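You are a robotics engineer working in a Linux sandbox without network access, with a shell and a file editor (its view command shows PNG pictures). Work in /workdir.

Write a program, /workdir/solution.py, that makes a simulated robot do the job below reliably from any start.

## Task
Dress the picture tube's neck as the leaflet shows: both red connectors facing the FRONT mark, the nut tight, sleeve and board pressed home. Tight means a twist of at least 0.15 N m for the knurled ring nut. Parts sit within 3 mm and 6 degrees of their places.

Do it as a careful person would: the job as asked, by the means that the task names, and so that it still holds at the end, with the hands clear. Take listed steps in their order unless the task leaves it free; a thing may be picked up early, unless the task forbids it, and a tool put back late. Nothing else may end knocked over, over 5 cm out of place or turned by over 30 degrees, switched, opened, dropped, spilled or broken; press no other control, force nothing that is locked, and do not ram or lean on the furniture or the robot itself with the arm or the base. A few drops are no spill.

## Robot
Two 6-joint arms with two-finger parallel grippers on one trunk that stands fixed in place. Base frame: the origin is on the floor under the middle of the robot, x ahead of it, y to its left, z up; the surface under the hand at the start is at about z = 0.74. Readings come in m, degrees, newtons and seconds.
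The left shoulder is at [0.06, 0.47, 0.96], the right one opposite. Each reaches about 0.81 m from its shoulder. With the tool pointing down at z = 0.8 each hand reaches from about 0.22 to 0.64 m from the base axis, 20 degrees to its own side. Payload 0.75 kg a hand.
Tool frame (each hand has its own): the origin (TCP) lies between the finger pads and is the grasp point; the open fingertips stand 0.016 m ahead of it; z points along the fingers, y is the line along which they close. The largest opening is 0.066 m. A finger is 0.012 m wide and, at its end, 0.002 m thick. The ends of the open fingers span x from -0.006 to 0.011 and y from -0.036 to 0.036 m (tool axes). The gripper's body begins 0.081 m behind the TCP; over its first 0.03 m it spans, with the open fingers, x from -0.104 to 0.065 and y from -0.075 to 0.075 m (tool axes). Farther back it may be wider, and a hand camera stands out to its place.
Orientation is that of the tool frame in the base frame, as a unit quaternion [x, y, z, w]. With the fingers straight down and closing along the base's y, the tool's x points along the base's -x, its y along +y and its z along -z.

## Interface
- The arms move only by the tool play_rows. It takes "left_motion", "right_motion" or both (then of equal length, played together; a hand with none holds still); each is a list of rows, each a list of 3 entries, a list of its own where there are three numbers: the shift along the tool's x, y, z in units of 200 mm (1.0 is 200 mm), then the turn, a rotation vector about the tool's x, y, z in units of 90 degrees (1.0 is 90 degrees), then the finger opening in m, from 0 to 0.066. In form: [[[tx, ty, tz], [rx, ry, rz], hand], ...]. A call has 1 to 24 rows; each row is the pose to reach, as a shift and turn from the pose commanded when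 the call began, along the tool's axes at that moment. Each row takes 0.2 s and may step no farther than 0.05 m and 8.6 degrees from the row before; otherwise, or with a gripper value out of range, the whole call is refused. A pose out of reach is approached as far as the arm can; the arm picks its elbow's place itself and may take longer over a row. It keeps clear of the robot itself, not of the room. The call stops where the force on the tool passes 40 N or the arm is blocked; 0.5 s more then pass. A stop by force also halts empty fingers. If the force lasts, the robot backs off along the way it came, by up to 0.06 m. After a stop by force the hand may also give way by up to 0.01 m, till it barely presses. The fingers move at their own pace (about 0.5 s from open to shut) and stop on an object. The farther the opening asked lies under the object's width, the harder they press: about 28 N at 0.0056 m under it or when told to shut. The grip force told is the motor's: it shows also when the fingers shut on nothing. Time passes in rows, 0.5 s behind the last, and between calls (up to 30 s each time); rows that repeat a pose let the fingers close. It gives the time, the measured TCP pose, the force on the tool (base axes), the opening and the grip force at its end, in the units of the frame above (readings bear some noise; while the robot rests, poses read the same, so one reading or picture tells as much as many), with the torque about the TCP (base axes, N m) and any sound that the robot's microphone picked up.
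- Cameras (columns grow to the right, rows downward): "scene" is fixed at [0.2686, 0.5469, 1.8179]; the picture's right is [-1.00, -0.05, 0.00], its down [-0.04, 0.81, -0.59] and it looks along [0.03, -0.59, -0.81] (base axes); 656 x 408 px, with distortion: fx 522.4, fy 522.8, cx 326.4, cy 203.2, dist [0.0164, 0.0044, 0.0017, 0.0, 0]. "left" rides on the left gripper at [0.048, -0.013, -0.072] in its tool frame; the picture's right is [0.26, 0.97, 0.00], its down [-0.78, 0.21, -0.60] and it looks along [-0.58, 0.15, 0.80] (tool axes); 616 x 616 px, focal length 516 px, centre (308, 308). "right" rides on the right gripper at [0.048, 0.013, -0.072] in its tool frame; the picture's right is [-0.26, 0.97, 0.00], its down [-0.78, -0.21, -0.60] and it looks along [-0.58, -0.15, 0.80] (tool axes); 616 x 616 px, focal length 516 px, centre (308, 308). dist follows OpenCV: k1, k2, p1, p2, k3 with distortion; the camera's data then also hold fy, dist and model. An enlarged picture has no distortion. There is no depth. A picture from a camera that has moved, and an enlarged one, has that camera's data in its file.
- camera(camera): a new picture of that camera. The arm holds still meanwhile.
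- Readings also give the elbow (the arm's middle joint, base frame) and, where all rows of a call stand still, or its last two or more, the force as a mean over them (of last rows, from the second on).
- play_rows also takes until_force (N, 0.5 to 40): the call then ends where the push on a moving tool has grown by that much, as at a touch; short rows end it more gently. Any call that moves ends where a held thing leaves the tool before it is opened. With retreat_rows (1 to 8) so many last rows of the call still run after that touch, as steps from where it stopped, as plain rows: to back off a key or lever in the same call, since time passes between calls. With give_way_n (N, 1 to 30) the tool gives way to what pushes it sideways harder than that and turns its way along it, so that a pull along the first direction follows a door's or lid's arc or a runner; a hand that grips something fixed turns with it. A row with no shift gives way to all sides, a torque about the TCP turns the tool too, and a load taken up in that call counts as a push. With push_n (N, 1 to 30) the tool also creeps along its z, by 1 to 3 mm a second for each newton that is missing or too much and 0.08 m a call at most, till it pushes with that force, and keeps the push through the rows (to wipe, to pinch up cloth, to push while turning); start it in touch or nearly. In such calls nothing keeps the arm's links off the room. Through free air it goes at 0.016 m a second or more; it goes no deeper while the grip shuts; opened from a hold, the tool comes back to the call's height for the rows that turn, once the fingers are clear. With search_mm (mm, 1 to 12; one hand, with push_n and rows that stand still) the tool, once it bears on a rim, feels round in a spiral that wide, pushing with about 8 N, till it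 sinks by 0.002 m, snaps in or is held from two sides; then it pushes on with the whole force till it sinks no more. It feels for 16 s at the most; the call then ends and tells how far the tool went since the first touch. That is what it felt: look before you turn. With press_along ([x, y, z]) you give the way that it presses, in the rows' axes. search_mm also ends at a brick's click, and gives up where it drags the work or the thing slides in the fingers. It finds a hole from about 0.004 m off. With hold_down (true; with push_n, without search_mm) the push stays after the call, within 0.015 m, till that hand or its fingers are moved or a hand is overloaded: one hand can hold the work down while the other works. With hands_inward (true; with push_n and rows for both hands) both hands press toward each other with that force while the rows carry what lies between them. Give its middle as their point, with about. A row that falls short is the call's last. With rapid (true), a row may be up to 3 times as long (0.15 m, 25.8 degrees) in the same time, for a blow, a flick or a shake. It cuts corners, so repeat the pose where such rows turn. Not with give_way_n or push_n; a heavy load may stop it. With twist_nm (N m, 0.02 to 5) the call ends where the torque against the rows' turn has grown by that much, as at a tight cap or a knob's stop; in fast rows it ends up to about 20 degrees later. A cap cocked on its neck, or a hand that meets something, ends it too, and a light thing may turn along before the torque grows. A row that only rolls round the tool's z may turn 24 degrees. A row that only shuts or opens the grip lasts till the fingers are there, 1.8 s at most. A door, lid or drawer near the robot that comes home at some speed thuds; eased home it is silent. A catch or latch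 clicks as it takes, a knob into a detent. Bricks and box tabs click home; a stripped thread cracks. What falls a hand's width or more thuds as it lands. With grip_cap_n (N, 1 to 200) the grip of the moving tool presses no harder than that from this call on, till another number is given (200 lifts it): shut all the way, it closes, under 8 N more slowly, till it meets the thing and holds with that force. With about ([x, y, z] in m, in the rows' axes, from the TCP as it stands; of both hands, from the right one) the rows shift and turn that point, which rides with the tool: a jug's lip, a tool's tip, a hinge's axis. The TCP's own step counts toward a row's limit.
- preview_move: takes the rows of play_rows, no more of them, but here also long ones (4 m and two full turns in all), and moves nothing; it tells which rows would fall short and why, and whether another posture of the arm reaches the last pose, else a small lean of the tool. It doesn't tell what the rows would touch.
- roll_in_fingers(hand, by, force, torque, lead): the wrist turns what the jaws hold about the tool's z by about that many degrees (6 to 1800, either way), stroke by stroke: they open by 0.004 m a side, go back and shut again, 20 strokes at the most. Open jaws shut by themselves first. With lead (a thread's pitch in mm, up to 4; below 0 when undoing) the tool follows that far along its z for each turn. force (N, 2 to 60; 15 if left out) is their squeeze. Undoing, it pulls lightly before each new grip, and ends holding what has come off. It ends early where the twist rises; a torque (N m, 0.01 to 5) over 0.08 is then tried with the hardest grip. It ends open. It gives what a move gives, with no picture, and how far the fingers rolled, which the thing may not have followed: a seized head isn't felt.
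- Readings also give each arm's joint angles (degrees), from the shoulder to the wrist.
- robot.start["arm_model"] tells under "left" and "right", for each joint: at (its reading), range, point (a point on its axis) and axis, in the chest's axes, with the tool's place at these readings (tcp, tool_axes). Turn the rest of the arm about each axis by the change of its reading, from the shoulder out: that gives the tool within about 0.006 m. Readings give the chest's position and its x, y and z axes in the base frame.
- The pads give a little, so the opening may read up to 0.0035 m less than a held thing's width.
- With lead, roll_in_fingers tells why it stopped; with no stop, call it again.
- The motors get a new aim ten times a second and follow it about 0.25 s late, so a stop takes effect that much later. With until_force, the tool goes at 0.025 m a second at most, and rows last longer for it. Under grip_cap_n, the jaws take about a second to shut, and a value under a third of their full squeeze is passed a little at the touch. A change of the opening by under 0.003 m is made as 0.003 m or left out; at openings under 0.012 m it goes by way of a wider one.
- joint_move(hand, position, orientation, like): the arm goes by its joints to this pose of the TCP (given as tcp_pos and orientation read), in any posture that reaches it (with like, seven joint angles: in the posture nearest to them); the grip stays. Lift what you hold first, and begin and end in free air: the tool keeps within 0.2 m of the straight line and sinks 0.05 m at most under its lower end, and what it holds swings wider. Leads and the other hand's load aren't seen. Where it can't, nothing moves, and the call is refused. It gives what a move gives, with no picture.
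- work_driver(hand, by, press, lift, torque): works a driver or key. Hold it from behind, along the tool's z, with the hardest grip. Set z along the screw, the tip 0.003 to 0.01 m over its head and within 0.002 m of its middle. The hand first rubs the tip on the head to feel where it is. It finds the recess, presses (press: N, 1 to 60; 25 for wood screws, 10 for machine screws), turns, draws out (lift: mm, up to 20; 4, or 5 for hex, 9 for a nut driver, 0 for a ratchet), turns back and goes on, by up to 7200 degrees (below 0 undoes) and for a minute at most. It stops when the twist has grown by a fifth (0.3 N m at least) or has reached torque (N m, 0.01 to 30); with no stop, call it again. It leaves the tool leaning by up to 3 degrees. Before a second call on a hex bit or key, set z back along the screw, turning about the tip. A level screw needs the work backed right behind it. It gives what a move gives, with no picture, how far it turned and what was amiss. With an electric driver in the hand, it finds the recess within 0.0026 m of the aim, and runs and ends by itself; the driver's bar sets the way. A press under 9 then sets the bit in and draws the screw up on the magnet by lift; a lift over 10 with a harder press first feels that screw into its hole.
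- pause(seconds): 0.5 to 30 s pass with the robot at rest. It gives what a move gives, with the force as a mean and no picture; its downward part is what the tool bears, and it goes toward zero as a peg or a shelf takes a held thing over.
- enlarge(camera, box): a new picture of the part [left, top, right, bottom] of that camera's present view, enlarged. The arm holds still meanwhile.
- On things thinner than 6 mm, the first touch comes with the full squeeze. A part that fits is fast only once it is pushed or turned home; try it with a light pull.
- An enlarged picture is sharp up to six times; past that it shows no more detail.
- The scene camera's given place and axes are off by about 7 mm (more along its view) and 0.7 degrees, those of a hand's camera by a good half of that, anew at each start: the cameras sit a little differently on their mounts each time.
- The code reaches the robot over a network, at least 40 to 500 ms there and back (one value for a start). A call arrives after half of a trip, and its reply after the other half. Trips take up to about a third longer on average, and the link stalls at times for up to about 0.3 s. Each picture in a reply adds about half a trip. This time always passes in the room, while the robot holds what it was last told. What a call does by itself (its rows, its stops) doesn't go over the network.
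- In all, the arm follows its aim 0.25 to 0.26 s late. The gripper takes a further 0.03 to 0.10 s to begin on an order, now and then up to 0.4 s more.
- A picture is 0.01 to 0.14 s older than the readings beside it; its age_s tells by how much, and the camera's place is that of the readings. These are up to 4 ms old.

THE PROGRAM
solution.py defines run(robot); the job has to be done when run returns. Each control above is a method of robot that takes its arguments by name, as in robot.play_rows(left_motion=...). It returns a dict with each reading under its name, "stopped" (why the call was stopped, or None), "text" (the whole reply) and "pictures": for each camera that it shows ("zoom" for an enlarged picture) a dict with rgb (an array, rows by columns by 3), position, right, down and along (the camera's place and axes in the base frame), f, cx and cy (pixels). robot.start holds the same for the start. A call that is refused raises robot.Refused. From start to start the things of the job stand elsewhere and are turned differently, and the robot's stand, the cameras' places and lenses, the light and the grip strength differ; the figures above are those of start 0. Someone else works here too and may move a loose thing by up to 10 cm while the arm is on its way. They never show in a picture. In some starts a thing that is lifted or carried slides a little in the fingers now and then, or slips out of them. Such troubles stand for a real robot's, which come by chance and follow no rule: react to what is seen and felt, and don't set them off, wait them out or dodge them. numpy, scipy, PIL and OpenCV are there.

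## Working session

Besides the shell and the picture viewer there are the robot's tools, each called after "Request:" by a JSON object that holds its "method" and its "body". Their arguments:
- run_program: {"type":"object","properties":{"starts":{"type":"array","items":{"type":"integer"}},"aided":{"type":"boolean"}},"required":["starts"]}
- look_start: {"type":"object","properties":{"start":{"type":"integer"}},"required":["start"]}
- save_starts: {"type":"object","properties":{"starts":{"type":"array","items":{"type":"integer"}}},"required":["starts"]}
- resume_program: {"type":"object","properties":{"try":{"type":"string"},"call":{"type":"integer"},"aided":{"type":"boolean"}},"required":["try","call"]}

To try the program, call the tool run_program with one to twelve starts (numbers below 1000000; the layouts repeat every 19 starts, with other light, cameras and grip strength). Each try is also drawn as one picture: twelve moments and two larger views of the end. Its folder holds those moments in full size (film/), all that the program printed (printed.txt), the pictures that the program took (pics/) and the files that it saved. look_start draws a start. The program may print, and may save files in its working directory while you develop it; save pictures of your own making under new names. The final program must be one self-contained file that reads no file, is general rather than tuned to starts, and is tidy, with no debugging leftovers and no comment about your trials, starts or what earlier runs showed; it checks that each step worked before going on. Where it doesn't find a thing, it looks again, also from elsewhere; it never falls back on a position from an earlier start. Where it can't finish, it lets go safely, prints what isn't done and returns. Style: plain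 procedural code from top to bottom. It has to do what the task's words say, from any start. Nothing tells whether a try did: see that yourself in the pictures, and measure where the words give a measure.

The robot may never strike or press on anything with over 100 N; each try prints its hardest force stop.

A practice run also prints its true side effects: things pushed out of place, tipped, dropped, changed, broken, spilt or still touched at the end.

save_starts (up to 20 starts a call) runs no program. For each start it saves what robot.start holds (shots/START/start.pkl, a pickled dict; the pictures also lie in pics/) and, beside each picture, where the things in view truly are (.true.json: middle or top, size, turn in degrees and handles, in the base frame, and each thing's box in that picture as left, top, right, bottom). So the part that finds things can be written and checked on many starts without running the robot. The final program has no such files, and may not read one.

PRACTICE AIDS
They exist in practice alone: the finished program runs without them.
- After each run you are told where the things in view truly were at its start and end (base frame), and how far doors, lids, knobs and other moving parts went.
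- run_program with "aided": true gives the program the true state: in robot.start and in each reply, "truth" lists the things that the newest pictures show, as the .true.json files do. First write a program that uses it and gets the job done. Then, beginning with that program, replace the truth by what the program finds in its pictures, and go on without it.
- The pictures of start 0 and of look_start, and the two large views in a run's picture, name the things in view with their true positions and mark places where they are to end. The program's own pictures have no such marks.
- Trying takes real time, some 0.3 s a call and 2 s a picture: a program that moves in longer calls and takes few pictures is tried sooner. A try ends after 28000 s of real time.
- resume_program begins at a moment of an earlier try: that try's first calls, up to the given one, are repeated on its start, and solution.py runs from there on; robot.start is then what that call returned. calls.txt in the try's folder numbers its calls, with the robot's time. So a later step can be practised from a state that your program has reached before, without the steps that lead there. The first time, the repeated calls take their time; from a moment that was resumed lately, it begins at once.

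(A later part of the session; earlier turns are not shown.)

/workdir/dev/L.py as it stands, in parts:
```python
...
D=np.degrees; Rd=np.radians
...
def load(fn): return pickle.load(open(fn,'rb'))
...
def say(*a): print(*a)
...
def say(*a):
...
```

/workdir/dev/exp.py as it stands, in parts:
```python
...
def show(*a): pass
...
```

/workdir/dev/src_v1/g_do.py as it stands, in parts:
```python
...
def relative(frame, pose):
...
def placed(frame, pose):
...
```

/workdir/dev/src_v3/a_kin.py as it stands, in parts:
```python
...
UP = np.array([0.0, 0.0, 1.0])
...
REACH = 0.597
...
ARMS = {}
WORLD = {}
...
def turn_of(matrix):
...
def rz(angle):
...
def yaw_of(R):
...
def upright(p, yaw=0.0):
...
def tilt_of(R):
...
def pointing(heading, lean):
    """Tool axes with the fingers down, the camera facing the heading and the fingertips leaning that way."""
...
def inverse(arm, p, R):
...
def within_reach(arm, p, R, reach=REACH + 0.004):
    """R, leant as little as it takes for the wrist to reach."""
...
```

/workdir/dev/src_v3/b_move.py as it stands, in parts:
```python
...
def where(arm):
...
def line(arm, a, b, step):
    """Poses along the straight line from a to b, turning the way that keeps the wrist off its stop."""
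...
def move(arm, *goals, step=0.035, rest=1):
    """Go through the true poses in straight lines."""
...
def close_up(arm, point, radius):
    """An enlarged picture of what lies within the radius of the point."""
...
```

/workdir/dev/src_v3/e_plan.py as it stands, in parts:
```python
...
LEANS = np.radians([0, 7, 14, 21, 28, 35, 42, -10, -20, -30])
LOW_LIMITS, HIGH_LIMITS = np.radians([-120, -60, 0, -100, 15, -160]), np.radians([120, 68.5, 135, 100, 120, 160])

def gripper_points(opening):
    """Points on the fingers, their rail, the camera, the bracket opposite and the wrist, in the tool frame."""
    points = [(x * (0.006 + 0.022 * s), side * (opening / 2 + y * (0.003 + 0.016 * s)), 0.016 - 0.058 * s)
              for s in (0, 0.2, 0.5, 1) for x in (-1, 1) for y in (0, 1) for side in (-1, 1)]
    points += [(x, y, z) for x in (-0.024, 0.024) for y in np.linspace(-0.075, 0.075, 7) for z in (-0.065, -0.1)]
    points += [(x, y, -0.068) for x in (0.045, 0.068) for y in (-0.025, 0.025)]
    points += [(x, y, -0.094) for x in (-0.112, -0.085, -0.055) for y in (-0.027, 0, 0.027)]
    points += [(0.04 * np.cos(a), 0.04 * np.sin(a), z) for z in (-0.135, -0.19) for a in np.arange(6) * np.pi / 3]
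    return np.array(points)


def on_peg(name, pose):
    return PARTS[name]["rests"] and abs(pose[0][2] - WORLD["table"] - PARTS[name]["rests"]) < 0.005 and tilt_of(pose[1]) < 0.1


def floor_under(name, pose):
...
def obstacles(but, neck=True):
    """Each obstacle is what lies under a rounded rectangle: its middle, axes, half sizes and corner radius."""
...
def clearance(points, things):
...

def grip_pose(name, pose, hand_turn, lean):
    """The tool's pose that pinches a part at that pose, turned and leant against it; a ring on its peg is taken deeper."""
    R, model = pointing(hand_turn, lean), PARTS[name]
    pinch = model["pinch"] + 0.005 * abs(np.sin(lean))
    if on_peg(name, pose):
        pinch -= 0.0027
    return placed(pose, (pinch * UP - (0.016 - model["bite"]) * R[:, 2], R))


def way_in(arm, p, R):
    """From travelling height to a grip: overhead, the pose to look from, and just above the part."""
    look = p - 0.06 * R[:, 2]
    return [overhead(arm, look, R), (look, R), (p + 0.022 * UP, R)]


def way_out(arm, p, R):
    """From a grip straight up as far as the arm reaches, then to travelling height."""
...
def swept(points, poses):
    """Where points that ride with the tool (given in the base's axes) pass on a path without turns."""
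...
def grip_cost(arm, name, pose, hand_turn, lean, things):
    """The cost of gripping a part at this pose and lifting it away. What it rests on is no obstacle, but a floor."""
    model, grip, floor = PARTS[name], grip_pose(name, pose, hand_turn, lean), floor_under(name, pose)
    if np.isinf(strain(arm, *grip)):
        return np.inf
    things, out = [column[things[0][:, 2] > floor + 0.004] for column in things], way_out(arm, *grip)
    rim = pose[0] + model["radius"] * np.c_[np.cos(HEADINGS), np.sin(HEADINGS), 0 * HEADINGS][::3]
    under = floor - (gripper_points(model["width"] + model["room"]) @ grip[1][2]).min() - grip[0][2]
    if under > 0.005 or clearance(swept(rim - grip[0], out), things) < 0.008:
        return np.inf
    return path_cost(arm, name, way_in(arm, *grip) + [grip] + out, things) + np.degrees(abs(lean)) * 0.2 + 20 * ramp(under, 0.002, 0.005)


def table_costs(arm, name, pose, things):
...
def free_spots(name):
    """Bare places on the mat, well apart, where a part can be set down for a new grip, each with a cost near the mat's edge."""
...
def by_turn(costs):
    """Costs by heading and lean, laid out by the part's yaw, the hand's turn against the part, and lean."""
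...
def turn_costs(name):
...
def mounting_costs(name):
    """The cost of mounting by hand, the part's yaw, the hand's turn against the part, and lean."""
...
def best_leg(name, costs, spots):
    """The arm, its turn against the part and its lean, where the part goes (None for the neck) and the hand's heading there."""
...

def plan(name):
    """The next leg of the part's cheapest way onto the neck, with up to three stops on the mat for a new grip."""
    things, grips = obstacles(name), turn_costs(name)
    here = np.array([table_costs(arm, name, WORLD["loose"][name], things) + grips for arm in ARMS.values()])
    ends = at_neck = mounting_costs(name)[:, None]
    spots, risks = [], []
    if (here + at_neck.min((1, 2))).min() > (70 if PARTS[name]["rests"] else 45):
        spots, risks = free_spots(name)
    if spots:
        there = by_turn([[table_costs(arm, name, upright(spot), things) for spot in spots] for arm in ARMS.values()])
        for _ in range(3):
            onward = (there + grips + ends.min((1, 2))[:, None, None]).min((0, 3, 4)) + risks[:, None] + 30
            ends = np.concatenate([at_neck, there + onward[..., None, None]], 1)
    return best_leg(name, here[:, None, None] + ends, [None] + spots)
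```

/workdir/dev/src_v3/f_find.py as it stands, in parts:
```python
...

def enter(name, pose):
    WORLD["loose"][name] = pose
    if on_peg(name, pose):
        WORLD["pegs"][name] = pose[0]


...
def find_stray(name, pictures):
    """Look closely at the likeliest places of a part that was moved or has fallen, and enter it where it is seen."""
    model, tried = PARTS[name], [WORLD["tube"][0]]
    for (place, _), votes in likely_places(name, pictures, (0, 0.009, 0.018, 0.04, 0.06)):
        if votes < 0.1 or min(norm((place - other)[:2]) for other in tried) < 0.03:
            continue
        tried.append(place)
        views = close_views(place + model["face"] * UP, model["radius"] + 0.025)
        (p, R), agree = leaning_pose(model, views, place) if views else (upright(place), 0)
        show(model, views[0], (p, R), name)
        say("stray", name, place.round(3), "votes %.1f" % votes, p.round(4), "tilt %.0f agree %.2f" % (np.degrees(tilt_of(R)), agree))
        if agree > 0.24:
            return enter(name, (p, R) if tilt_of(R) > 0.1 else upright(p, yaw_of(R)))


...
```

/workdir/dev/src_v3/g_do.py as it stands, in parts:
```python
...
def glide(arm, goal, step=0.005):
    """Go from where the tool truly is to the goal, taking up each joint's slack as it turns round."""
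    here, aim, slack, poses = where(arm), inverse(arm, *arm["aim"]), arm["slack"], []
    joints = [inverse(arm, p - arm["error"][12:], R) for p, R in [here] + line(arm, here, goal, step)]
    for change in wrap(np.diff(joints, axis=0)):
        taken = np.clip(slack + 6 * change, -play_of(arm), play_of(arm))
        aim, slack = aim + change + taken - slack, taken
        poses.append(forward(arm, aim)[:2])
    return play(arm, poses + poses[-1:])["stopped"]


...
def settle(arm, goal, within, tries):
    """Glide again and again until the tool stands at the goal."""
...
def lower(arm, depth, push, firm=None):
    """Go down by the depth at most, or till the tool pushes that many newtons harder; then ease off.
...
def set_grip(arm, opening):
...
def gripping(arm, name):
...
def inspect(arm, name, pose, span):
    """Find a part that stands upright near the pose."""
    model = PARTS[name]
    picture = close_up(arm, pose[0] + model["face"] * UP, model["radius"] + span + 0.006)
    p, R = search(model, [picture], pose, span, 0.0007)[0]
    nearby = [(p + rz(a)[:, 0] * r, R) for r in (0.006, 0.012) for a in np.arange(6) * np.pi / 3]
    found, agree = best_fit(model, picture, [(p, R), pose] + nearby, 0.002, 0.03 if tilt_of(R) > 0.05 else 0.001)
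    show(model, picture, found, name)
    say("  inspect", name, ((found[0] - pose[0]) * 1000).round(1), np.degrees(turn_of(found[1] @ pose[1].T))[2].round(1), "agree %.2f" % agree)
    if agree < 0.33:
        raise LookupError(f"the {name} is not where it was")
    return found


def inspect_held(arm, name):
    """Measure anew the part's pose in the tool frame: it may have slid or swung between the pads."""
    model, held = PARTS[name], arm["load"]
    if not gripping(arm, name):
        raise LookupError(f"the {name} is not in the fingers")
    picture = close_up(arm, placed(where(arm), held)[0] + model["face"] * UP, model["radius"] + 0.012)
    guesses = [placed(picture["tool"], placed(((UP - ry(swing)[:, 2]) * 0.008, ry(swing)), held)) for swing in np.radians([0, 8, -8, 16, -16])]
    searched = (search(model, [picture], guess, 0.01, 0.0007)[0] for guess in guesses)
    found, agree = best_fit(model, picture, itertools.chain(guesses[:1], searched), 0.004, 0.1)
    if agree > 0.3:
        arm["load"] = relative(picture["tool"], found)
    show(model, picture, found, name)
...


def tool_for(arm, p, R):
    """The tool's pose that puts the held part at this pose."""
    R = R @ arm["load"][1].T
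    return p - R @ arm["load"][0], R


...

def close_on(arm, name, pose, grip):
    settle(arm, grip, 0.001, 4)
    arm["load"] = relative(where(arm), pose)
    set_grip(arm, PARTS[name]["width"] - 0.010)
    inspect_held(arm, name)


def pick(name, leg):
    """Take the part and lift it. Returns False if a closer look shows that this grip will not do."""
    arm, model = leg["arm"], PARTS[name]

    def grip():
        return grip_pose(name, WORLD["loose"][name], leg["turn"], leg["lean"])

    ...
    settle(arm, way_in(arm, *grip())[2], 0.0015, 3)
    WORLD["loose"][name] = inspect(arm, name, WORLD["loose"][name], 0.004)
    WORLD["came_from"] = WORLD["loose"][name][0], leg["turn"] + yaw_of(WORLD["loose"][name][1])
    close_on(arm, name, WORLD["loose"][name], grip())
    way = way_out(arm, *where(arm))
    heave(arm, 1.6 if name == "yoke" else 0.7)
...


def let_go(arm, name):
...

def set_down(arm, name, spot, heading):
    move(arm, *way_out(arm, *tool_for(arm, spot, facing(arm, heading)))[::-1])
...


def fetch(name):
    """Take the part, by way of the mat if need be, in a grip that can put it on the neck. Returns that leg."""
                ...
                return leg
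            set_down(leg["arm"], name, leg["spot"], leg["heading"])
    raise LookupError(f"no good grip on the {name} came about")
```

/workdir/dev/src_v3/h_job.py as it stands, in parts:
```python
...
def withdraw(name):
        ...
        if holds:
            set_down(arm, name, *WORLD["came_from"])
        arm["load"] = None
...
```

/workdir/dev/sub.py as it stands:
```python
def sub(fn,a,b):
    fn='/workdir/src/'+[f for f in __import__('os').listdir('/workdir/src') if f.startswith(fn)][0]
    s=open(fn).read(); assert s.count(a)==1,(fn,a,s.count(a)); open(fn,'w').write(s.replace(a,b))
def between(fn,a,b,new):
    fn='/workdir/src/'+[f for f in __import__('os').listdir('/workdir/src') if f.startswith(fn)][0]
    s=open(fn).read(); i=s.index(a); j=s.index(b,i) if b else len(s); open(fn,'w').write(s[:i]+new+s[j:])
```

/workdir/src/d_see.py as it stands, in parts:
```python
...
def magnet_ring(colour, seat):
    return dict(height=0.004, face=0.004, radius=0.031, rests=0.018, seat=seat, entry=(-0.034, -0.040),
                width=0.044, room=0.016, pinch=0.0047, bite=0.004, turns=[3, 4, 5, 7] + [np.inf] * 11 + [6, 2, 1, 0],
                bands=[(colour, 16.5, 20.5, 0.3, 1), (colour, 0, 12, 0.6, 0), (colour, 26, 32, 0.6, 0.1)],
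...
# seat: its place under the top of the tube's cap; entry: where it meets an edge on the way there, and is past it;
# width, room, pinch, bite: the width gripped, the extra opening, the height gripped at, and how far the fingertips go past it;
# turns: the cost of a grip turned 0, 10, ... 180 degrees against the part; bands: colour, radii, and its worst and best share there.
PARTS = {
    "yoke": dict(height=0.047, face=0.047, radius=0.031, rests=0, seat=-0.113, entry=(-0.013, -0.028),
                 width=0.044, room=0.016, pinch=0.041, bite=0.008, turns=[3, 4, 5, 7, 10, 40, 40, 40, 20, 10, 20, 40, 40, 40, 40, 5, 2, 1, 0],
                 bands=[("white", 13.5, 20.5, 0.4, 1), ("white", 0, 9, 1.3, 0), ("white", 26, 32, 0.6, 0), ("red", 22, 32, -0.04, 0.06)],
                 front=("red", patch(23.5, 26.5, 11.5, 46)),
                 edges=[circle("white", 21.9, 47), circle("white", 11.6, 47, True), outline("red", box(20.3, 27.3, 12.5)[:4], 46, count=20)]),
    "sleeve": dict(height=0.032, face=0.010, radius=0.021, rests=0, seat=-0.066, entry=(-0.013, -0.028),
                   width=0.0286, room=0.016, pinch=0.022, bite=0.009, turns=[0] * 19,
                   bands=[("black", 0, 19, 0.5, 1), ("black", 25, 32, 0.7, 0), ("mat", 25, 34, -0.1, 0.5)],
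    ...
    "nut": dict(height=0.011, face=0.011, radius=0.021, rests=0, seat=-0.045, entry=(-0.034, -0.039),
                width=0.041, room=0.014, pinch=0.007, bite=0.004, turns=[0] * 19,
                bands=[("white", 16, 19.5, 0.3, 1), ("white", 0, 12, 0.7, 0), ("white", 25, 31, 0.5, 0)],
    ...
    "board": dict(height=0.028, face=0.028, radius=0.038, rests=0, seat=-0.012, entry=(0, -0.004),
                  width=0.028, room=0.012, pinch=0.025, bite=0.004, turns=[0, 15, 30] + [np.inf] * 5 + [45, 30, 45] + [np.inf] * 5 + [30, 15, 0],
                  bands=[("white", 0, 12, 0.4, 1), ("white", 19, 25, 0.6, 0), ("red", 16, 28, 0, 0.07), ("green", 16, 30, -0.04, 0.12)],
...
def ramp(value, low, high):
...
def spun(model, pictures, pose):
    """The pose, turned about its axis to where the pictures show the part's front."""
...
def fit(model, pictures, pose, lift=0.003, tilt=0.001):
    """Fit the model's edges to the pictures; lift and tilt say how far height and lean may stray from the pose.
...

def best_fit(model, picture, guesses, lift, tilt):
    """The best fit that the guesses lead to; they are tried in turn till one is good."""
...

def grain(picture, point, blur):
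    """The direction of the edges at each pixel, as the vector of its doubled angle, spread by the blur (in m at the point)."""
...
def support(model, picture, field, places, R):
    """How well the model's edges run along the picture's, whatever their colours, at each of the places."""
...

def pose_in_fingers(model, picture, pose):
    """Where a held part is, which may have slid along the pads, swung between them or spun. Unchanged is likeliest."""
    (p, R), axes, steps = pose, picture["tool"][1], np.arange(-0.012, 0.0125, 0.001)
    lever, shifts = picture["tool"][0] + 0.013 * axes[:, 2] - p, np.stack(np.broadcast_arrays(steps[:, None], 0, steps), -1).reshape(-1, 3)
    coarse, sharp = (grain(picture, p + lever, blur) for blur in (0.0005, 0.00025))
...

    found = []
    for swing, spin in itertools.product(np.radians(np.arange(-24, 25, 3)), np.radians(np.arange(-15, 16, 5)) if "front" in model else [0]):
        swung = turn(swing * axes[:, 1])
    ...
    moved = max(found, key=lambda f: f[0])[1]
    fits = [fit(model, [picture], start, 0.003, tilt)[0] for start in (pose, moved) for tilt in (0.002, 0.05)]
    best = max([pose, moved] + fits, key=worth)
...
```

```bash
cd /workdir; grep -v '^$' runs/039_start49/printed.txt | cut -c1-900
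```

```text
time: 688.0
left_tcp_pos: [0.2775, 0.4925, 1.097]
left_orientation: [0.024, 1.0, -0.002, -0.008]
left_ft_force: [0.0, -0.6, -0.1]
left_mean force: [0.03, 0.02, -0.03]
left_torque: [0.04, 0.01, 0.01]
left_opening: 0.0401
left_gripper_force: 0.1
left_joint angles: [-6.0, -25.5, 0.0, 107.8, 0.2, 98.7, -8.9]
left_elbow: [-0.0148, 0.4621, 1.2559]
right_tcp_pos: [0.5021, -0.0617, 0.9228]
right_orientation: [-0.219, 0.974, -0.007, 0.063]
right_ft_force: [-0.5, -0.6, -0.4]
right_mean force: [-0.63, -0.77, -0.19]
right_torque: [-0.07, 0.05, -0.03]
right_opening: 0.06
right_gripper_force: 0.1
right_joint angles: [44.2, 68.0, 0.0, 1.8, -4.6, 104.5, 17.4]
right_elbow: [0.2751, -0.261, 1.0169]
chest position: [-0.0001, -0.0, 0.9599]
chest axes: [[1.0, 0.0, 0.0], [0.0, 1.0, 0.0], [0.0, 0.0, 1.0]]
stops so far: 1
dict_keys(['stopped', 'text', 'time', 'left_tcp_pos', 'left_orientation', 'left_ft_force', 'left_mean force', 'left_torque', 'left_opening', 'left_gripper_force', 'left_joint angles', 'left_elbow', 'right_tcp_pos', 'right_orientation', 'right_ft_force', 'right_mean force', 'right_torque', 'right_opening', 'right_gripper_force', 'right_joint angles', 'right_elbow', 'chest position', 'chest axes', 'stops so far', 'truth', 'pictures', 'arm_model'])
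{'at': [38.5, -1.09, 0.0, 83.5, 0.01, 98.41, 38.34], 'range': [[-175.0, 175.0], [-104.0, 70.0], [0.0, 0.0], [2.0, 178.0], [-175.0, 175.0], [-105.0, 126.0], [-175.0, 175.0]], 'point': [[0.06, -0.47, -0.048], [0.06, -0.47, 0.0], [0.06, -0.47, 0.0], [0.1021, -0.4365, 0.3011], [0.2573, -0.3131, 0.3275], [0.3348, -0.2514, 0.3407], [0.3337, -0.2523, 0.236]], 'axis': [[0.0, 0.0, 1.0], [-0.6225, 0.7826, 0.0], [0.0, 0.0, 0.0], [-0.6225, 0.7826, 0.0], [0.7757, 0.6171, 0.1321], [-0.6225, 0.7826, 0.0002], [-0.0113, -0.0088, -0.9999]], 'slides': [False, False, False, False, False, False, False], 'tcp': [0.3327, -0.2531, 0.141], 'tool_axes': [[-0.9999, -0.002, 0.0105], [-0.0021, 1.0, -0.0088], [-0.0105, -0.0088, -0.9999]]}
--- rows 3 [0. 0. 0.] [0. 0. 0.] aim before [ 0.5021 -0.0618  0.9229] [0. 0. 0.] read before [ 0.5022 -0.0618  0.9229]
    ['time: 689.4', 'right_tcp_pos: [0.5021, -0.0617, 0.9228]', 'right_orientation: [-0.219, 0.974, -0.007, 0.063]', 'right_ft_force: [-1.0, -0.1, -0.8]', 'right_mean force: [-0.65, -0.54, -0.25]', 'right_torque: [-0.06, 0.04, -0.01]', 'right_opening: 0.06', 'right_gripper_force: 0.1', 'right_joint angles: [44.2, 68.0, 0.0, 1.8, -4.6, 104.5, 17.4]', 'right_elbow: [0.2751, -0.261, 1.0169]', "right joints allow a turn about the tool's z of: [150.0, -190.0]"]
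--- rows 1 [-0.002 -0.    -0.013] [-0.001 -0.003  0.   ] aim before [ 0.5021 -0.0618  0.9229] [-0.   0.1 -0. ] read before [ 0.5021 -0.0617  0.9228]
    ['time: 690.3', 'right_tcp_pos: [0.5019, -0.0625, 0.9136]', 'right_orientation: [-0.22, 0.974, -0.013, 0.054]', 'right_ft_force: [-5.8, -4.6, -4.9]', 'right_torque: [-0.1, 0.07, -0.01]', 'right_opening: 0.06', 'right_gripper_force: 0.1', 'right_joint angles: [44.2, 67.6, 0.0, 4.4, -4.6, 103.5, 17.4]', 'right_elbow: [0.2751, -0.2609, 1.0189]', "right joints allow a turn about the tool's z of: [150.0, -190.0]"]
--- rows 4 [ 0.015 -0.017 -0.151] [-0.    -0.     0.001] aim before [ 0.5022 -0.0617  0.9255] [ 1.  -0.9 -0.1] read before [ 0.5019 -0.0625  0.9136]
    ['time: 691.8', 'right_tcp_pos: [0.497, -0.0671, 0.9483]', 'right_orientation: [-0.218, 0.974, -0.01, 0.06]', 'right_ft_force: [0.6, 1.3, -0.4]', 'right_torque: [0.13, -0.06, 0.02]', 'right_opening: 0.06', 'right_gripper_force: 0.0', 'right_joint angles: [44.2, 63.1, 0.0, 6.6, -4.7, 105.0, 17.4]', 'right_elbow: [0.2707, -0.2649, 1.0421]', "right joints allow a turn about the tool's z of: [150.0, -190.0]"]
--- rows 5 [ 0.197 -0.105 -0.424] [0.004 0.006 0.   ] aim before [ 0.4972 -0.0665  0.9552] [ 0.6 -0.3  0.1] read before [ 0.497  -0.0671  0.9483]
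    ['time: 693.6', 'right_tcp_pos: [0.4648, -0.0988, 1.0246]', 'right_orientation: [-0.217, 0.975, -0.027, 0.034]', 'right_ft_force: [1.4, 0.1, -2.3]', 'right_torque: [0.12, -0.05, 0.03]', 'right_opening: 0.06', 'right_gripper_force: 0.0', 'right_joint angles: [44.2, 57.5, 0.0, 1.9, -5.3, 118.8, 16.5]', 'right_elbow: [0.2642, -0.271, 1.0709]', "right joints allow a turn about the tool's z of: [150.0, -190.0]"]
--- rows 14 [ 1.596 -1.388 -0.444] [0.003 0.076 0.308] aim before [ 0.46   -0.1037  1.0352] [ 2.5 -2.5  0.3] read before [ 0.4648 -0.0988  1.0246]
    ['time: 697.6', 'right_tcp_pos: [0.5328, -0.3319, 1.1439]', 'right_orientation: [-0.03, 0.997, 0.002, 0.064]', 'right_ft_force: [-5.0, -0.9, -5.2]', 'right_torque: [-0.06, 0.1, -0.05]', 'right_opening: 0.06', 'right_gripper_force: 0.1', 'right_joint angles: [17.0, 44.1, 0.0, 1.9, -2.1, 126.8, 12.1]', 'right_elbow: [0.3011, -0.3972, 1.1339]', "right joints allow a turn about the tool's z of: [0.0, 0.0]", 'stopped in row 14 (right hand): the arm was blocked; the commanded pose is now the measured one']
HEARD None stopped in row 14 (right hand): the arm was blocked; the commanded pose is now the measured one 697.6
the right arm was stopped: stopped in row 14 (right hand): the arm was blocked; the commanded pose is now the measured one
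--- rows 10 [ 1.325 -0.72   0.05 ] [0.018 0.077 0.066] aim before [ 0.5328 -0.3319  1.1439] [0. 0. 0.] read before [ 0.5328 -0.3319  1.1439]
    ['time: 698.6', 'right_tcp_pos: [0.5328, -0.332, 1.1445]', 'right_orientation: [-0.03, 0.997, 0.002, 0.065]', 'right_ft_force: [4.6, 0.8, 1.3]', 'right_torque: [0.06, -0.08, 0.03]', 'right_opening: 0.06', 'right_gripper_force: 0.0', 'right_joint angles: [17.0, 44.0, 0.0, 1.9, -2.2, 126.7, 12.1]', 'right_elbow: [0.2999, -0.397, 1.1339]', 'right hand out of reach, approached as far as the arm can: row 1 (row 1: joint 3, 5 at its end (1 is at the shoulder); short by 0.034 m and 1.0 degrees)', "right joints allow a turn about the tool's z of: [0.0, 0.0]"]
[ 0.2804 -0.4915  1.1   ] [ 0.5328 -0.332   1.1445] [-1.3  7.  -6.1]
```

```bash
cd /workdir; cat > dev/z13.py <<'E'
import re,glob,numpy as np
for f in sorted(glob.glob('runs/03[48]_*/printed.txt')):
    L=open(f).read().split('\n'); feeds=[]; name=None
    for l in L:
        if l.strip().startswith('feed'): feeds.append([float(x) for x in re.findall(r'-?\d+\.?\d*',l)])
        elif 'held' in l and feeds:
            if 'ring' in l:
                F=np.array(feeds); k=np.argmax(F[:,2]<-33.5); v=[float(x) for x in re.findall(r'-?\d+\.\d*',l)]
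                if k: print(f[5:16],l.split()[2][:3],'swing %5.1f'%v[7],' '.join('(%4.1f %4.1f %5.1f)'%tuple(r[:3]) for r in F[k-2:k+2]),'Fz',F[k-1:k+3,5], '<<<' if abs(v[7])>3.5 else '')
            feeds=[]
        elif l.startswith(('bottom','HELD')): feeds=[]
E
python3 dev/z13.py
```

```text
034_start23 ora swing   3.8 ( 0.1 -0.1 -32.2) ( 0.3  0.4 -32.4) ( 0.2  0.5 -35.0) (-0.1  1.1 -37.6) Fz [ 1.  2. -1.  1.] <<<
034_start23 blu swing   0.6 (-0.2  0.3 -27.1) (-0.8 -0.8 -32.2) (-0.5 -0.7 -33.8) (-0.1 -0.7 -33.6) Fz [-1.  1. -1.  3.] 
034_start23 gre swing   1.1 ( 0.3  0.2 -32.4) ( 1.7  0.8 -33.5) (-0.4 -0.4 -37.4) (-0.5 -0.5 -41.3) Fz [ 3.  1. -1.] 
034_start26 ora swing  -0.0 (-0.9  0.1 -30.7) (-0.2  0.5 -32.3) ( 0.8  0.3 -33.6) ( 1.4 -0.9 -35.3) Fz [0. 2. 1. 2.] 
034_start26 blu swing   0.9 ( 0.3  0.1 -30.5) (-0.8 -2.0 -33.3) (-0.1 -1.3 -34.1) ( 0.1 -0.7 -35.9) Fz [1. 2. 2. 2.] 
034_start26 gre swing   1.9 ( 0.3 -1.1 -32.5) (-0.0 -0.5 -33.5) ( 0.1 -0.2 -35.8) (-0.1 -0.1 -36.9) Fz [0. 2. 2. 1.] 
034_start41 ora swing  -0.3 ( 0.3 -0.2 -30.0) ( 0.5  0.3 -32.2) ( 0.9 -0.7 -33.7) (-0.5 -0.4 -36.4) Fz [2. 2. 3. 1.] 
034_start41 blu swing -10.7 ( 0.4  0.1 -29.2) (-0.3  0.3 -31.3) (-0.4  0.6 -35.6) (-0.8  0.4 -37.2) Fz [3. 2. 2. 4.] <<<
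034_start41 gre swing  -3.7 ( 0.0 -1.2 -28.4) (-0.1 -0.5 -31.4) (-0.5 -0.8 -34.6) (-0.1 -0.9 -35.8) Fz [2. 2. 3. 1.] <<<
034_start43 ora swing   0.4 ( 0.5 -0.2 -30.2) ( 0.1 -0.5 -32.3) ( 0.4 -0.0 -33.8) ( 0.4  0.0 -36.2) Fz [2. 1. 1. 2.] 
034_start43 blu swing   0.4 (-0.4  0.7 -30.5) ( 0.3 -0.7 -32.7) ( 0.4 -0.5 -34.8) (-0.1 -1.0 -38.4) Fz [2. 1. 1. 3.] 
034_start43 gre swing  -5.6 ( 0.6 -0.3 -31.0) (-0.0 -0.3 -32.3) ( 0.3  0.1 -34.1) (-0.3  0.1 -36.0) Fz [2. 2. 6. 3.] <<<
034_start44 ora swing  -2.0 (-0.5  0.5 -27.9) (-0.1 -0.1 -30.2) (-0.4 -0.4 -34.5) (-0.1 -0.6 -35.1) Fz [ 2.  2. -0. -1.] 
034_start45 ora swing  -0.3 (-0.1  0.6 -31.0) ( 0.3 -0.2 -32.3) ( 0.3 -0.2 -35.1) ( 0.3 -0.1 -36.6) Fz [2. 2. 2. 2.] 
034_start45 blu swing  -7.7 (-0.1 -0.6 -30.7) ( 0.1  0.0 -31.6) (-0.8  1.2 -34.7) (-0.6  1.5 -35.4) Fz [2. 2. 6. 2.] <<<
034_start45 gre swing   0.3 ( 0.3 -0.4 -32.1) ( 0.5 -0.2 -33.4) ( 0.3 -0.4 -34.8) ( 0.0  0.5 -37.1) Fz [1. 2. 1. 2.] 
034_start46 ora swing   0.6 (-0.2 -1.4 -32.4) ( 0.2  0.3 -32.4) (-0.7  1.5 -34.4) ( 0.2  0.9 -36.3) Fz [2. 0. 2. 0.] 
034_start46 blu swing  -5.8 ( 0.4 -0.3 -28.6) ( 0.5  0.1 -30.4) (-0.1 -0.6 -34.2) (-0.0 -0.0 -35.1) Fz [2. 1. 2. 3.] <<<
034_start46 gre swing   0.1 ( 0.5 -0.7 -29.9) ( 0.8 -0.2 -31.7) ( 0.0 -0.5 -33.7) (-0.1 -0.2 -35.6) Fz [0. 1. 1. 2.] 
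034_start47 ora swing  -0.1 (-0.3 -0.4 -31.3) ( 0.5 -0.2 -32.2) (-0.1 -0.1 -33.7) (-0.1 -0.5 -35.4) Fz [1. 2. 2. 6.] 
034_start47 blu swing  -1.4 ( 0.5  0.1 -29.6) ( 0.3  0.1 -32.3) (-0.3  0.3 -34.3) (-0.3 -0.1 -36.6) Fz [2. 2. 4. 5.] 
034_start47 gre swing  -3.4 (-0.5 -1.3 -30.3) ( 0.5  0.4 -32.1) ( 0.3  0.1 -35.1) (-0.0  0.6 -36.1) Fz [ 1.  1. -0.  2.] 
034_start48 ora swing  -0.1 ( 0.2 -0.1 -28.9) (-0.3 -0.5 -30.8) ( 0.2 -1.0 -33.6) (-0.1 -0.1 -34.3) Fz [1. 2. 2. 2.] 
034_start48 blu swing   0.8 (-0.0  0.5 -32.4) ( 0.6 -0.2 -33.3) (-0.0  0.4 -34.6) (-1.0 -0.3 -37.3) Fz [1. 2. 2. 1.] 
034_start48 gre swing  -0.6 ( 0.3  0.1 -30.8) ( 0.2  0.3 -32.0) (-0.7 -0.6 -35.6) (-0.5 -0.4 -35.8) Fz [1. 1. 3. 1.] 
034_start49 ora swing  -1.0 (-0.5 -0.1 -31.9) (-0.1  0.5 -33.3) ( 0.7 -0.7 -38.2) (-0.3  0.1 -40.5) Fz [1. 2. 2.] 
034_start49 blu swing  -1.0 (-0.0 -0.3 -32.0) ( 0.2  0.1 -33.4) (-0.3  0.8 -35.6) ( 0.0  0.7 -35.6) Fz [ 3.  6.  3. -1.] 
034_start49 gre swing   0.1 (-0.8 -0.4 -30.5) ( 0.5  0.1 -32.0) (-0.4  0.4 -35.6) (-0.3 -0.6 -35.9) Fz [ 1.  0. -1.  1.] 
034_start56 ora swing -14.7 (-0.4  0.3 -26.1) (-2.1 -0.2 -30.0) (-0.5 -0.4 -35.9) ( 0.3  0.2 -37.3) Fz [-1.  2.  0.  0.] <<<
034_start56 blu swing  -0.8 (-0.2  0.3 -30.4) ( 0.7  1.1 -32.5) ( 1.5  0.1 -33.7) ( 0.1 -1.6 -34.4) Fz [ 0. -1. -0.  1.] 
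034_start56 gre swing   0.9 ( 0.0 -0.8 -31.9) ( 0.0 -0.7 -31.9) ( 0.3  1.8 -35.2) ( 0.9  0.8 -35.6) Fz [-0.  1.  2. -1.] 
038_start49 ora swing -17.2 ( 0.9  0.4 -25.2) ( 0.4 -0.5 -27.5) (-0.3 -0.2 -39.1) (-0.5  0.2 -40.2) Fz [4. 4. 0.] <<<
038_start50 ora swing  -0.5 ( 0.6 -0.3 -31.0) ( 0.8 -0.8 -32.7) (-0.2 -0.6 -35.7) ( 0.2  0.5 -36.0) Fz [1. 1. 6. 0.] 
038_start50 blu swing   1.3 (-0.6 -0.3 -32.4) ( 0.6  1.8 -32.3) ( 0.9  2.0 -34.2) ( 0.3  0.4 -35.1) Fz [1. 2. 0. 2.] 
038_start50 gre swing  -0.2 ( 0.4  0.0 -29.0) ( 0.1  0.6 -30.7) ( 0.2  0.6 -35.4) (-0.4  0.1 -36.8) Fz [ 1.  1. -1.  2.] 
038_start52 ora swing   1.5 ( 0.4 -0.0 -31.0) (-1.0  0.9 -32.4) (-0.9  0.7 -37.0) (-0.7 -0.1 -37.0) Fz [ 2.  3. -1. -1.] 
038_start52 blu swing  -0.3 ( 0.5  0.7 -28.6) ( 0.2  0.6 -30.6) (-0.5  0.5 -33.7) ( 0.2 -0.6 -34.7) Fz [1. 2. 0. 1.] 
038_start52 gre swing  -1.5 (-0.4 -0.0 -29.8) (-0.1 -0.5 -30.1) ( 0.9  0.3 -35.4) ( 0.9  0.3 -35.8) Fz [2. 1. 1. 4.] 
038_start54 ora swing   0.0 (-0.3 -0.6 -31.8) ( 1.0  0.4 -33.5) ( 0.2  0.7 -35.7) ( 0.5  0.5 -37.7) Fz [1. 2. 1. 1.] 
038_start54 blu swing   0.5 (-1.0  0.2 -31.5) ( 0.1  0.1 -33.1) ( 0.3  0.1 -35.2) ( 0.3  0.0 -37.2) Fz [2. 2. 2. 2.] 
038_start54 gre swing  -0.8 ( 0.6 -0.2 -33.1) ( 0.5 -0.3 -33.3) ( 0.2 -0.4 -35.0) (-0.1 -0.5 -37.6) Fz [2. 2. 1. 1.] 
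038_start56 ora swing -11.8 (-0.6  1.3 -29.6) ( 0.1 -0.3 -31.6) (-0.4 -0.4 -33.9) (-0.4  0.6 -36.3) Fz [2. 1. 6. 3.] <<<
038_start56 blu swing   0.2 (-1.2  0.4 -31.7) ( 0.2  0.2 -33.3) ( 0.0 -0.3 -34.2) ( 0.1 -0.3 -39.3) Fz [ 1.  1.  1. -2.] 
038_start56 gre swing   0.9 (-0.2 -0.2 -26.7) (-1.0  0.8 -29.8) (-0.2 -0.8 -35.4) (-0.1 -0.6 -35.8) Fz [1. 1. 0. 1.] 
```

```bash
cd /workdir; cat > dev/z14.py <<'E'
import sys; sys.path.insert(0,'/workdir/dev')
from L import *
S=load('dev/neck.pkl'); out={}
for s in S:
    p=s['pic']; t=p['truth']; n=s['name']; q=s['old']; cap=s['tube'][0]
    if not t or t['centre'][2]<0.85 or t['tilt']>2: continue
    if s['run'] in('038_start42','038_start44','038_start49') and n=='orange ring': continue
    H=rz(yaw_of(p['tool'][1])); d=(q[0]-cap-PARTS[n]['seat']*UP)@H*1000
    if abs(d[2])<3: out.setdefault(n,[]).append(np.r_[d,D(np.arccos(-p['tool'][1][2,2]))])
for n,v in out.items():
    v=np.array(v); print(n,len(v),'mean',v.mean(0).round(2),'sd',v.std(0).round(2),'slope on lean/20deg',(np.polyfit(v[:,3],v[:,0],1)*[20,1]).round(2))
E
python3 dev/z14.py
```

```text
yoke 31 mean [ 0.1  -0.22  0.55 20.52] sd [ 0.54  0.55  0.33 13.35] slope on lean/20deg [-0.08  0.19]
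sleeve 29 mean [ 0.96 -0.06  0.78 22.06] sd [ 0.32  0.28  0.38 11.32] slope on lean/20deg [0.07 0.89]
orange ring 26 mean [ 0.17 -0.14  0.36  7.27] sd [0.35 0.28 0.34 7.36] slope on lean/20deg [-0.21  0.24]
blue ring 25 mean [ 0.02 -0.1   0.21  8.36] sd [ 0.38  0.37  0.39 10.17] slope on lean/20deg [0.03 0.  ]
green ring 22 mean [ 0.23 -0.04  0.34  5.79] sd [0.33 0.33 0.41 6.71] slope on lean/20deg [-0.18  0.28]
nut 24 mean [-0.16  0.07 -0.11  9.37] sd [ 0.27  0.23  0.34 13.42] slope on lean/20deg [-0.02 -0.16]
board 20 mean [-0.17  0.23  1.32 11.94] sd [ 0.63  0.5   0.88 11.88] slope on lean/20deg [-0.25 -0.02]
```

```bash
cd /workdir; cat > /tmp/ed1.py <<'E'
import sys; sys.path.insert(0,'/workdir/dev')
from sub import *
# ---- parts
sub('d','entry=(-0.034, -0.040),\n                width=0.044, room=0.016, pinch=0.0047, bite=0.004,','entry=(-0.034, seat + 0.008),\n                width=0.044, room=0.016, tips=0.0007,')
sub('d','pinch=0.041, bite=0.008','tips=0.033'); sub('d','pinch=0.022, bite=0.009','tips=0.013')
sub('d','pinch=0.007, bite=0.004','tips=0.003'); sub('d','pinch=0.025, bite=0.004','tips=0.0205')
sub('d','# width, room, pinch, bite: the width gripped, the extra opening, the height gripped at, and how far the fingertips go past it;','# width, room, tips: the width gripped, the extra opening, and the height that the fingertips go down to;')
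between('d','def best_fit','def grain','')
sub('d','''def pose_in_fingers(model, picture, pose):
    """Where a held part is, which may have slid along the pads, swung between them or spun. Unchanged is likeliest."""''','''def best_fit(model, pictures, guesses, lift, tilt):
    """The best of the fits that the guesses lead to, by colours and by edges, also with the part turned about its axis."""
    fields = [grain(picture, guesses[0][0], 0.0003) for picture in pictures]

    def edges(p, R):
        return np.mean([support(model, picture, field, p[None], R) for picture, field in zip(pictures, fields)])

    def best_of(fits):
        return max(fits, key=lambda found: found[1] + edges(*found[0]))

    best = best_of(fit(model, pictures, guess, lift, tilt) for guess in guesses)
    if "front" not in model:
        return best
    p, R = best[0]
    turned = max(((p, R @ rz(a)) for a in np.radians(np.arange(0, 360, 2))), key=lambda pose: edges(*pose))
    return best_of([best] + [fit(model, pictures, guess, lift, tilt) for guess in (turned, spun(model, pictures, (p, R)))])


def pose_in_fingers(model, picture, pose, standing):
    """Where a held part is, and how well its edges say so. It may have slid along the pads, spun or, unless it still
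    stands on its support, swung between them; unchanged is likeliest."""''')
sub('d','lever, shifts = picture["tool"][0] + 0.013 * axes[:, 2] - p,','lever, shifts = picture["tool"][0] + axes @ (0.004, 0, 0.013) - p,')
sub('d','''    found = []
    for swing, spin in itertools.product(np.radians(np.arange(-24, 25, 3)), np.radians(np.arange(-15, 16, 5)) if "front" in model else [0]):''','''    found, swings = [], [0] if standing else np.radians(np.arange(-24, 25, 3))
    for swing, spin in itertools.product(swings, np.radians(np.arange(-15, 16, 5)) if "front" in model else [0]):''')
sub('d','for tilt in (0.002, 0.05)]','for tilt in ([0.002] if standing else [0.002, 0.05])]')
# ---- planning
sub('e','np.radians([120, 68.5, 135, 100, 120, 160])','np.radians([120, 77, 135, 100, 120, 160])')
sub('e','[(x * (0.006 + 0.022 * s), side','[(0.003 + 0.003 * s + x * (0.005 + 0.019 * s), side')
sub('e','''def on_peg(name, pose):
    return PARTS[name]["rests"] and abs(pose[0][2] - WORLD["table"] - PARTS[name]["rests"]) < 0.005 and tilt_of(pose[1]) < 0.1
''','''def askew(pose):
    return tilt_of(pose[1]) > 0.12


def on_peg(name, pose):
    return PARTS[name]["rests"] > 0 and abs(pose[0][2] - WORLD["table"] - PARTS[name]["rests"]) < 0.005 and not askew(pose)
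''')
between('e','def grip_pose','def way_in','''def grip_pose(name, pose, hand_turn, lean):
    """The tool's pose that pinches a part, turned against it and leant. The fingertips are 10 mm wide, and leant ones
    take the part near their low corner; a ring on its peg is taken deeper."""
    R, tips = pointing(yaw_of(pose[1]) + hand_turn, lean), PARTS[name]["tips"]
    along = 0.0035 * np.tanh(lean / 0.25)
    height = floor_under(name, pose) + tips - 0.0027 * on_peg(name, pose) + (0.005 - abs(along)) * abs(np.sin(lean))
    return np.r_[(pose[0] + tips * pose[1][:, 2])[:2], height] - R @ (0.003 + along, 0, 0.016), R


''')
sub('e','if under > 0.005 or clearance(swept(rim - grip[0], out), things) < 0.008:','if under > 0.0025 or clearance(swept(rim - grip[0], out), things) < 0.006:')
sub('e',' + np.degrees(abs(lean)) * 0.2 + 20 * ramp(under, 0.002, 0.005)',' + np.degrees(abs(lean)) * 0.2')
between('e','def plan(name)',None,'''def plan(name):
    """The next leg of the part's cheapest way onto the neck, with up to three stops on the mat for a new grip.
    A part that leans is first laid flat on the mat."""
    things, grips, pose = obstacles(name), turn_costs(name), WORLD["loose"][name]
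    here = np.array([table_costs(arm, name, pose, things) + grips for arm in ARMS.values()])
    ends = at_neck = mounting_costs(name)[:, None]
    spots, risks = [], []
    if askew(pose) or (here + at_neck.min((1, 2))).min() > (70 if PARTS[name]["rests"] else 45):
        spots, risks = free_spots(name)
    if spots:
        there = by_turn([[table_costs(arm, name, upright(spot), things) for spot in spots] for arm in ARMS.values()])
        for _ in range(3):
            onward = (there + grips + ends.min((1, 2))[:, None, None]).min((0, 3, 4)) + risks[:, None] + 30
            ends = np.concatenate([at_neck, there + onward[..., None, None]], 1)
    costs = here[:, None, None] + ends
    costs[:, 0] += np.inf if askew(pose) else 0
    return best_leg(name, costs, [None] + spots)
''')
# ---- finding
sub('f','''def enter(name, pose):
    WORLD["loose"][name] = pose
''','''def enter(name, pose):
    WORLD["loose"][name] = pose if askew(pose) else upright(pose[0], yaw_of(pose[1]))
''')
sub('f','return enter(name, (p, R) if tilt_of(R) > 0.1 else upright(p, yaw_of(R)))','return enter(name, (p, R))')
# ---- doing
sub('g','''    """Go from where the tool truly is to the goal, taking up each joint's slack as it turns round."""
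    here, aim, slack, poses = where(arm), inverse(arm, *arm["aim"]), arm["slack"], []
    joints = [inverse(arm, p - arm["error"][12:], R) for p, R in [here] + line(arm, here, goal, step)]
''','''    """Go from where the tool truly is to the goal, taking up each joint's slack as it turns round.
    The elbow is never aimed straight: once past that, it would not bend again."""
    here, aim, slack, poses = where(arm), inverse(arm, *arm["aim"]), arm["slack"], []
    joints = [inverse(arm, p - arm["error"][12:], R) for p, R in [here] + line(arm, here, goal, step)]
''')
sub('g','''        aim, slack = aim + change + taken - slack, taken
''','''        aim, slack = aim + change + taken - slack, taken
        aim[2] = max(aim[2], 0.18)
''')
sub('g','''    joints = [inverse(arm, p - arm["error"][12:], R) for p, R in [here] + line(arm, here, goal, step)]
''','''    path = [here] + [(p, within_reach(arm, p, R, REACH + 0.006)) for p, R in line(arm, here, goal, step)]
    joints = [inverse(arm, p - arm["error"][12:], R) for p, R in path]
''')
sub('g','"""Find a part that stands upright near the pose."""','"""Find a loose part near the pose."""')
sub('g','best_fit(model, picture, [(p, R), pose] + nearby, 0.002, 0.03 if tilt_of(R) > 0.05 else 0.001)','best_fit(model, [picture], [(p, R), pose] + nearby, 0.002, 0.03 if askew(pose) else 0.001)')
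between('g','def inspect_held','def tool_for','''def inspect_held(arm, name, standing=False):
    """Measure anew the part's pose in the tool frame."""
    model, held = PARTS[name], arm["load"]
    if not gripping(arm, name):
        raise LookupError(f"the {name} is not in the fingers")
    picture = close_up(arm, placed(where(arm), held)[0] + model["face"] * UP, model["radius"] + 0.012)
    found, sure = pose_in_fingers(model, picture, placed(picture["tool"], held), standing)
    if sure > 0.25:
        arm["load"] = relative(picture["tool"], found)
    show(model, picture, found, name)
    say("  held", name, (arm["load"][0] * 1000).round(1), "moved", ((arm["load"][0] - held[0]) * 1000).round(1), np.degrees(turn_of(arm["load"][1] @ held[1].T)).round(1), "sure %.2f open %.1f" % (sure, arm["opening"] * 1000))


''')
between('g','def close_on','def pick','''def close_on(arm, name, pose, grip):
    """Go down to the grip and shut. For a flat thing on the table the fingertips feel their way down."""
    if floor_under(name, pose) + PARTS[name]["height"] < WORLD["table"] + 0.009 + 0.008 * askew(pose):
        settle(arm, (grip[0] + 0.005 * UP, grip[1]), 0.001, 4)
        lower(arm, where(arm)[0][2] - grip[0][2] + 0.003, 3)
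    else:
        settle(arm, grip, 0.001, 4)
    arm["load"] = relative(where(arm), pose)
    set_grip(arm, PARTS[name]["width"] - 0.012)
    inspect_held(arm, name, standing=not askew(pose))


''')
sub('g','''    WORLD["loose"][name] = inspect(arm, name, WORLD["loose"][name], 0.004)
    WORLD["came_from"] = WORLD["loose"][name][0], leg["turn"] + yaw_of(WORLD["loose"][name][1])
    close_on(arm, name, WORLD["loose"][name], grip())
''','''    pose = WORLD["loose"][name] = inspect(arm, name, WORLD["loose"][name], 0.004)
    WORLD["put_back"] = (leg["spot"], pointing(leg["heading"], leg["lean"])) if askew(pose) else (pose[0], grip()[1])
    close_on(arm, name, pose, grip())
''')
between('g','def set_down','def fetch','''def set_down(arm, name, spot, R):
    """Put the held part on the spot, with R as the tool's axes. If it leans in the fingers, it rights itself when let go."""
    def over(height):
        pose = placed((np.zeros(3), R), arm["load"])
        return spot + height * UP - np.r_[pose[0][:2], floor_under(name, pose)], R

    move(arm, *way_out(arm, *over(0))[::-1])
    inspect_held(arm, name)
    settle(arm, over(0.008), 0.002, 3)
    lower(arm, 0.016, 4)
    p, axes = placed(where(arm), arm["load"])
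    WORLD["loose"][name] = upright(np.r_[p[:2], spot[2]], yaw_of(axes))
    let_go(arm, name)
    move(arm, *way_out(arm, *where(arm)))


''')
sub('g','set_down(leg["arm"], name, leg["spot"], leg["heading"])','set_down(leg["arm"], name, leg["spot"], pointing(leg["heading"], leg["lean"]))')
sub('h','set_down(arm, name, *WORLD["came_from"])','set_down(arm, name, *WORLD["put_back"])')
E
python3 /tmp/ed1.py; grep -n 'def facing' -A4 src/g_do.py
```

```text
108:def facing(arm, heading):
109-    """The held part's axes when it is upright and the hand has this heading."""
110-    return rz(heading - yaw_of(arm["load"][1].T @ ry(np.pi)))
111-
112-
```

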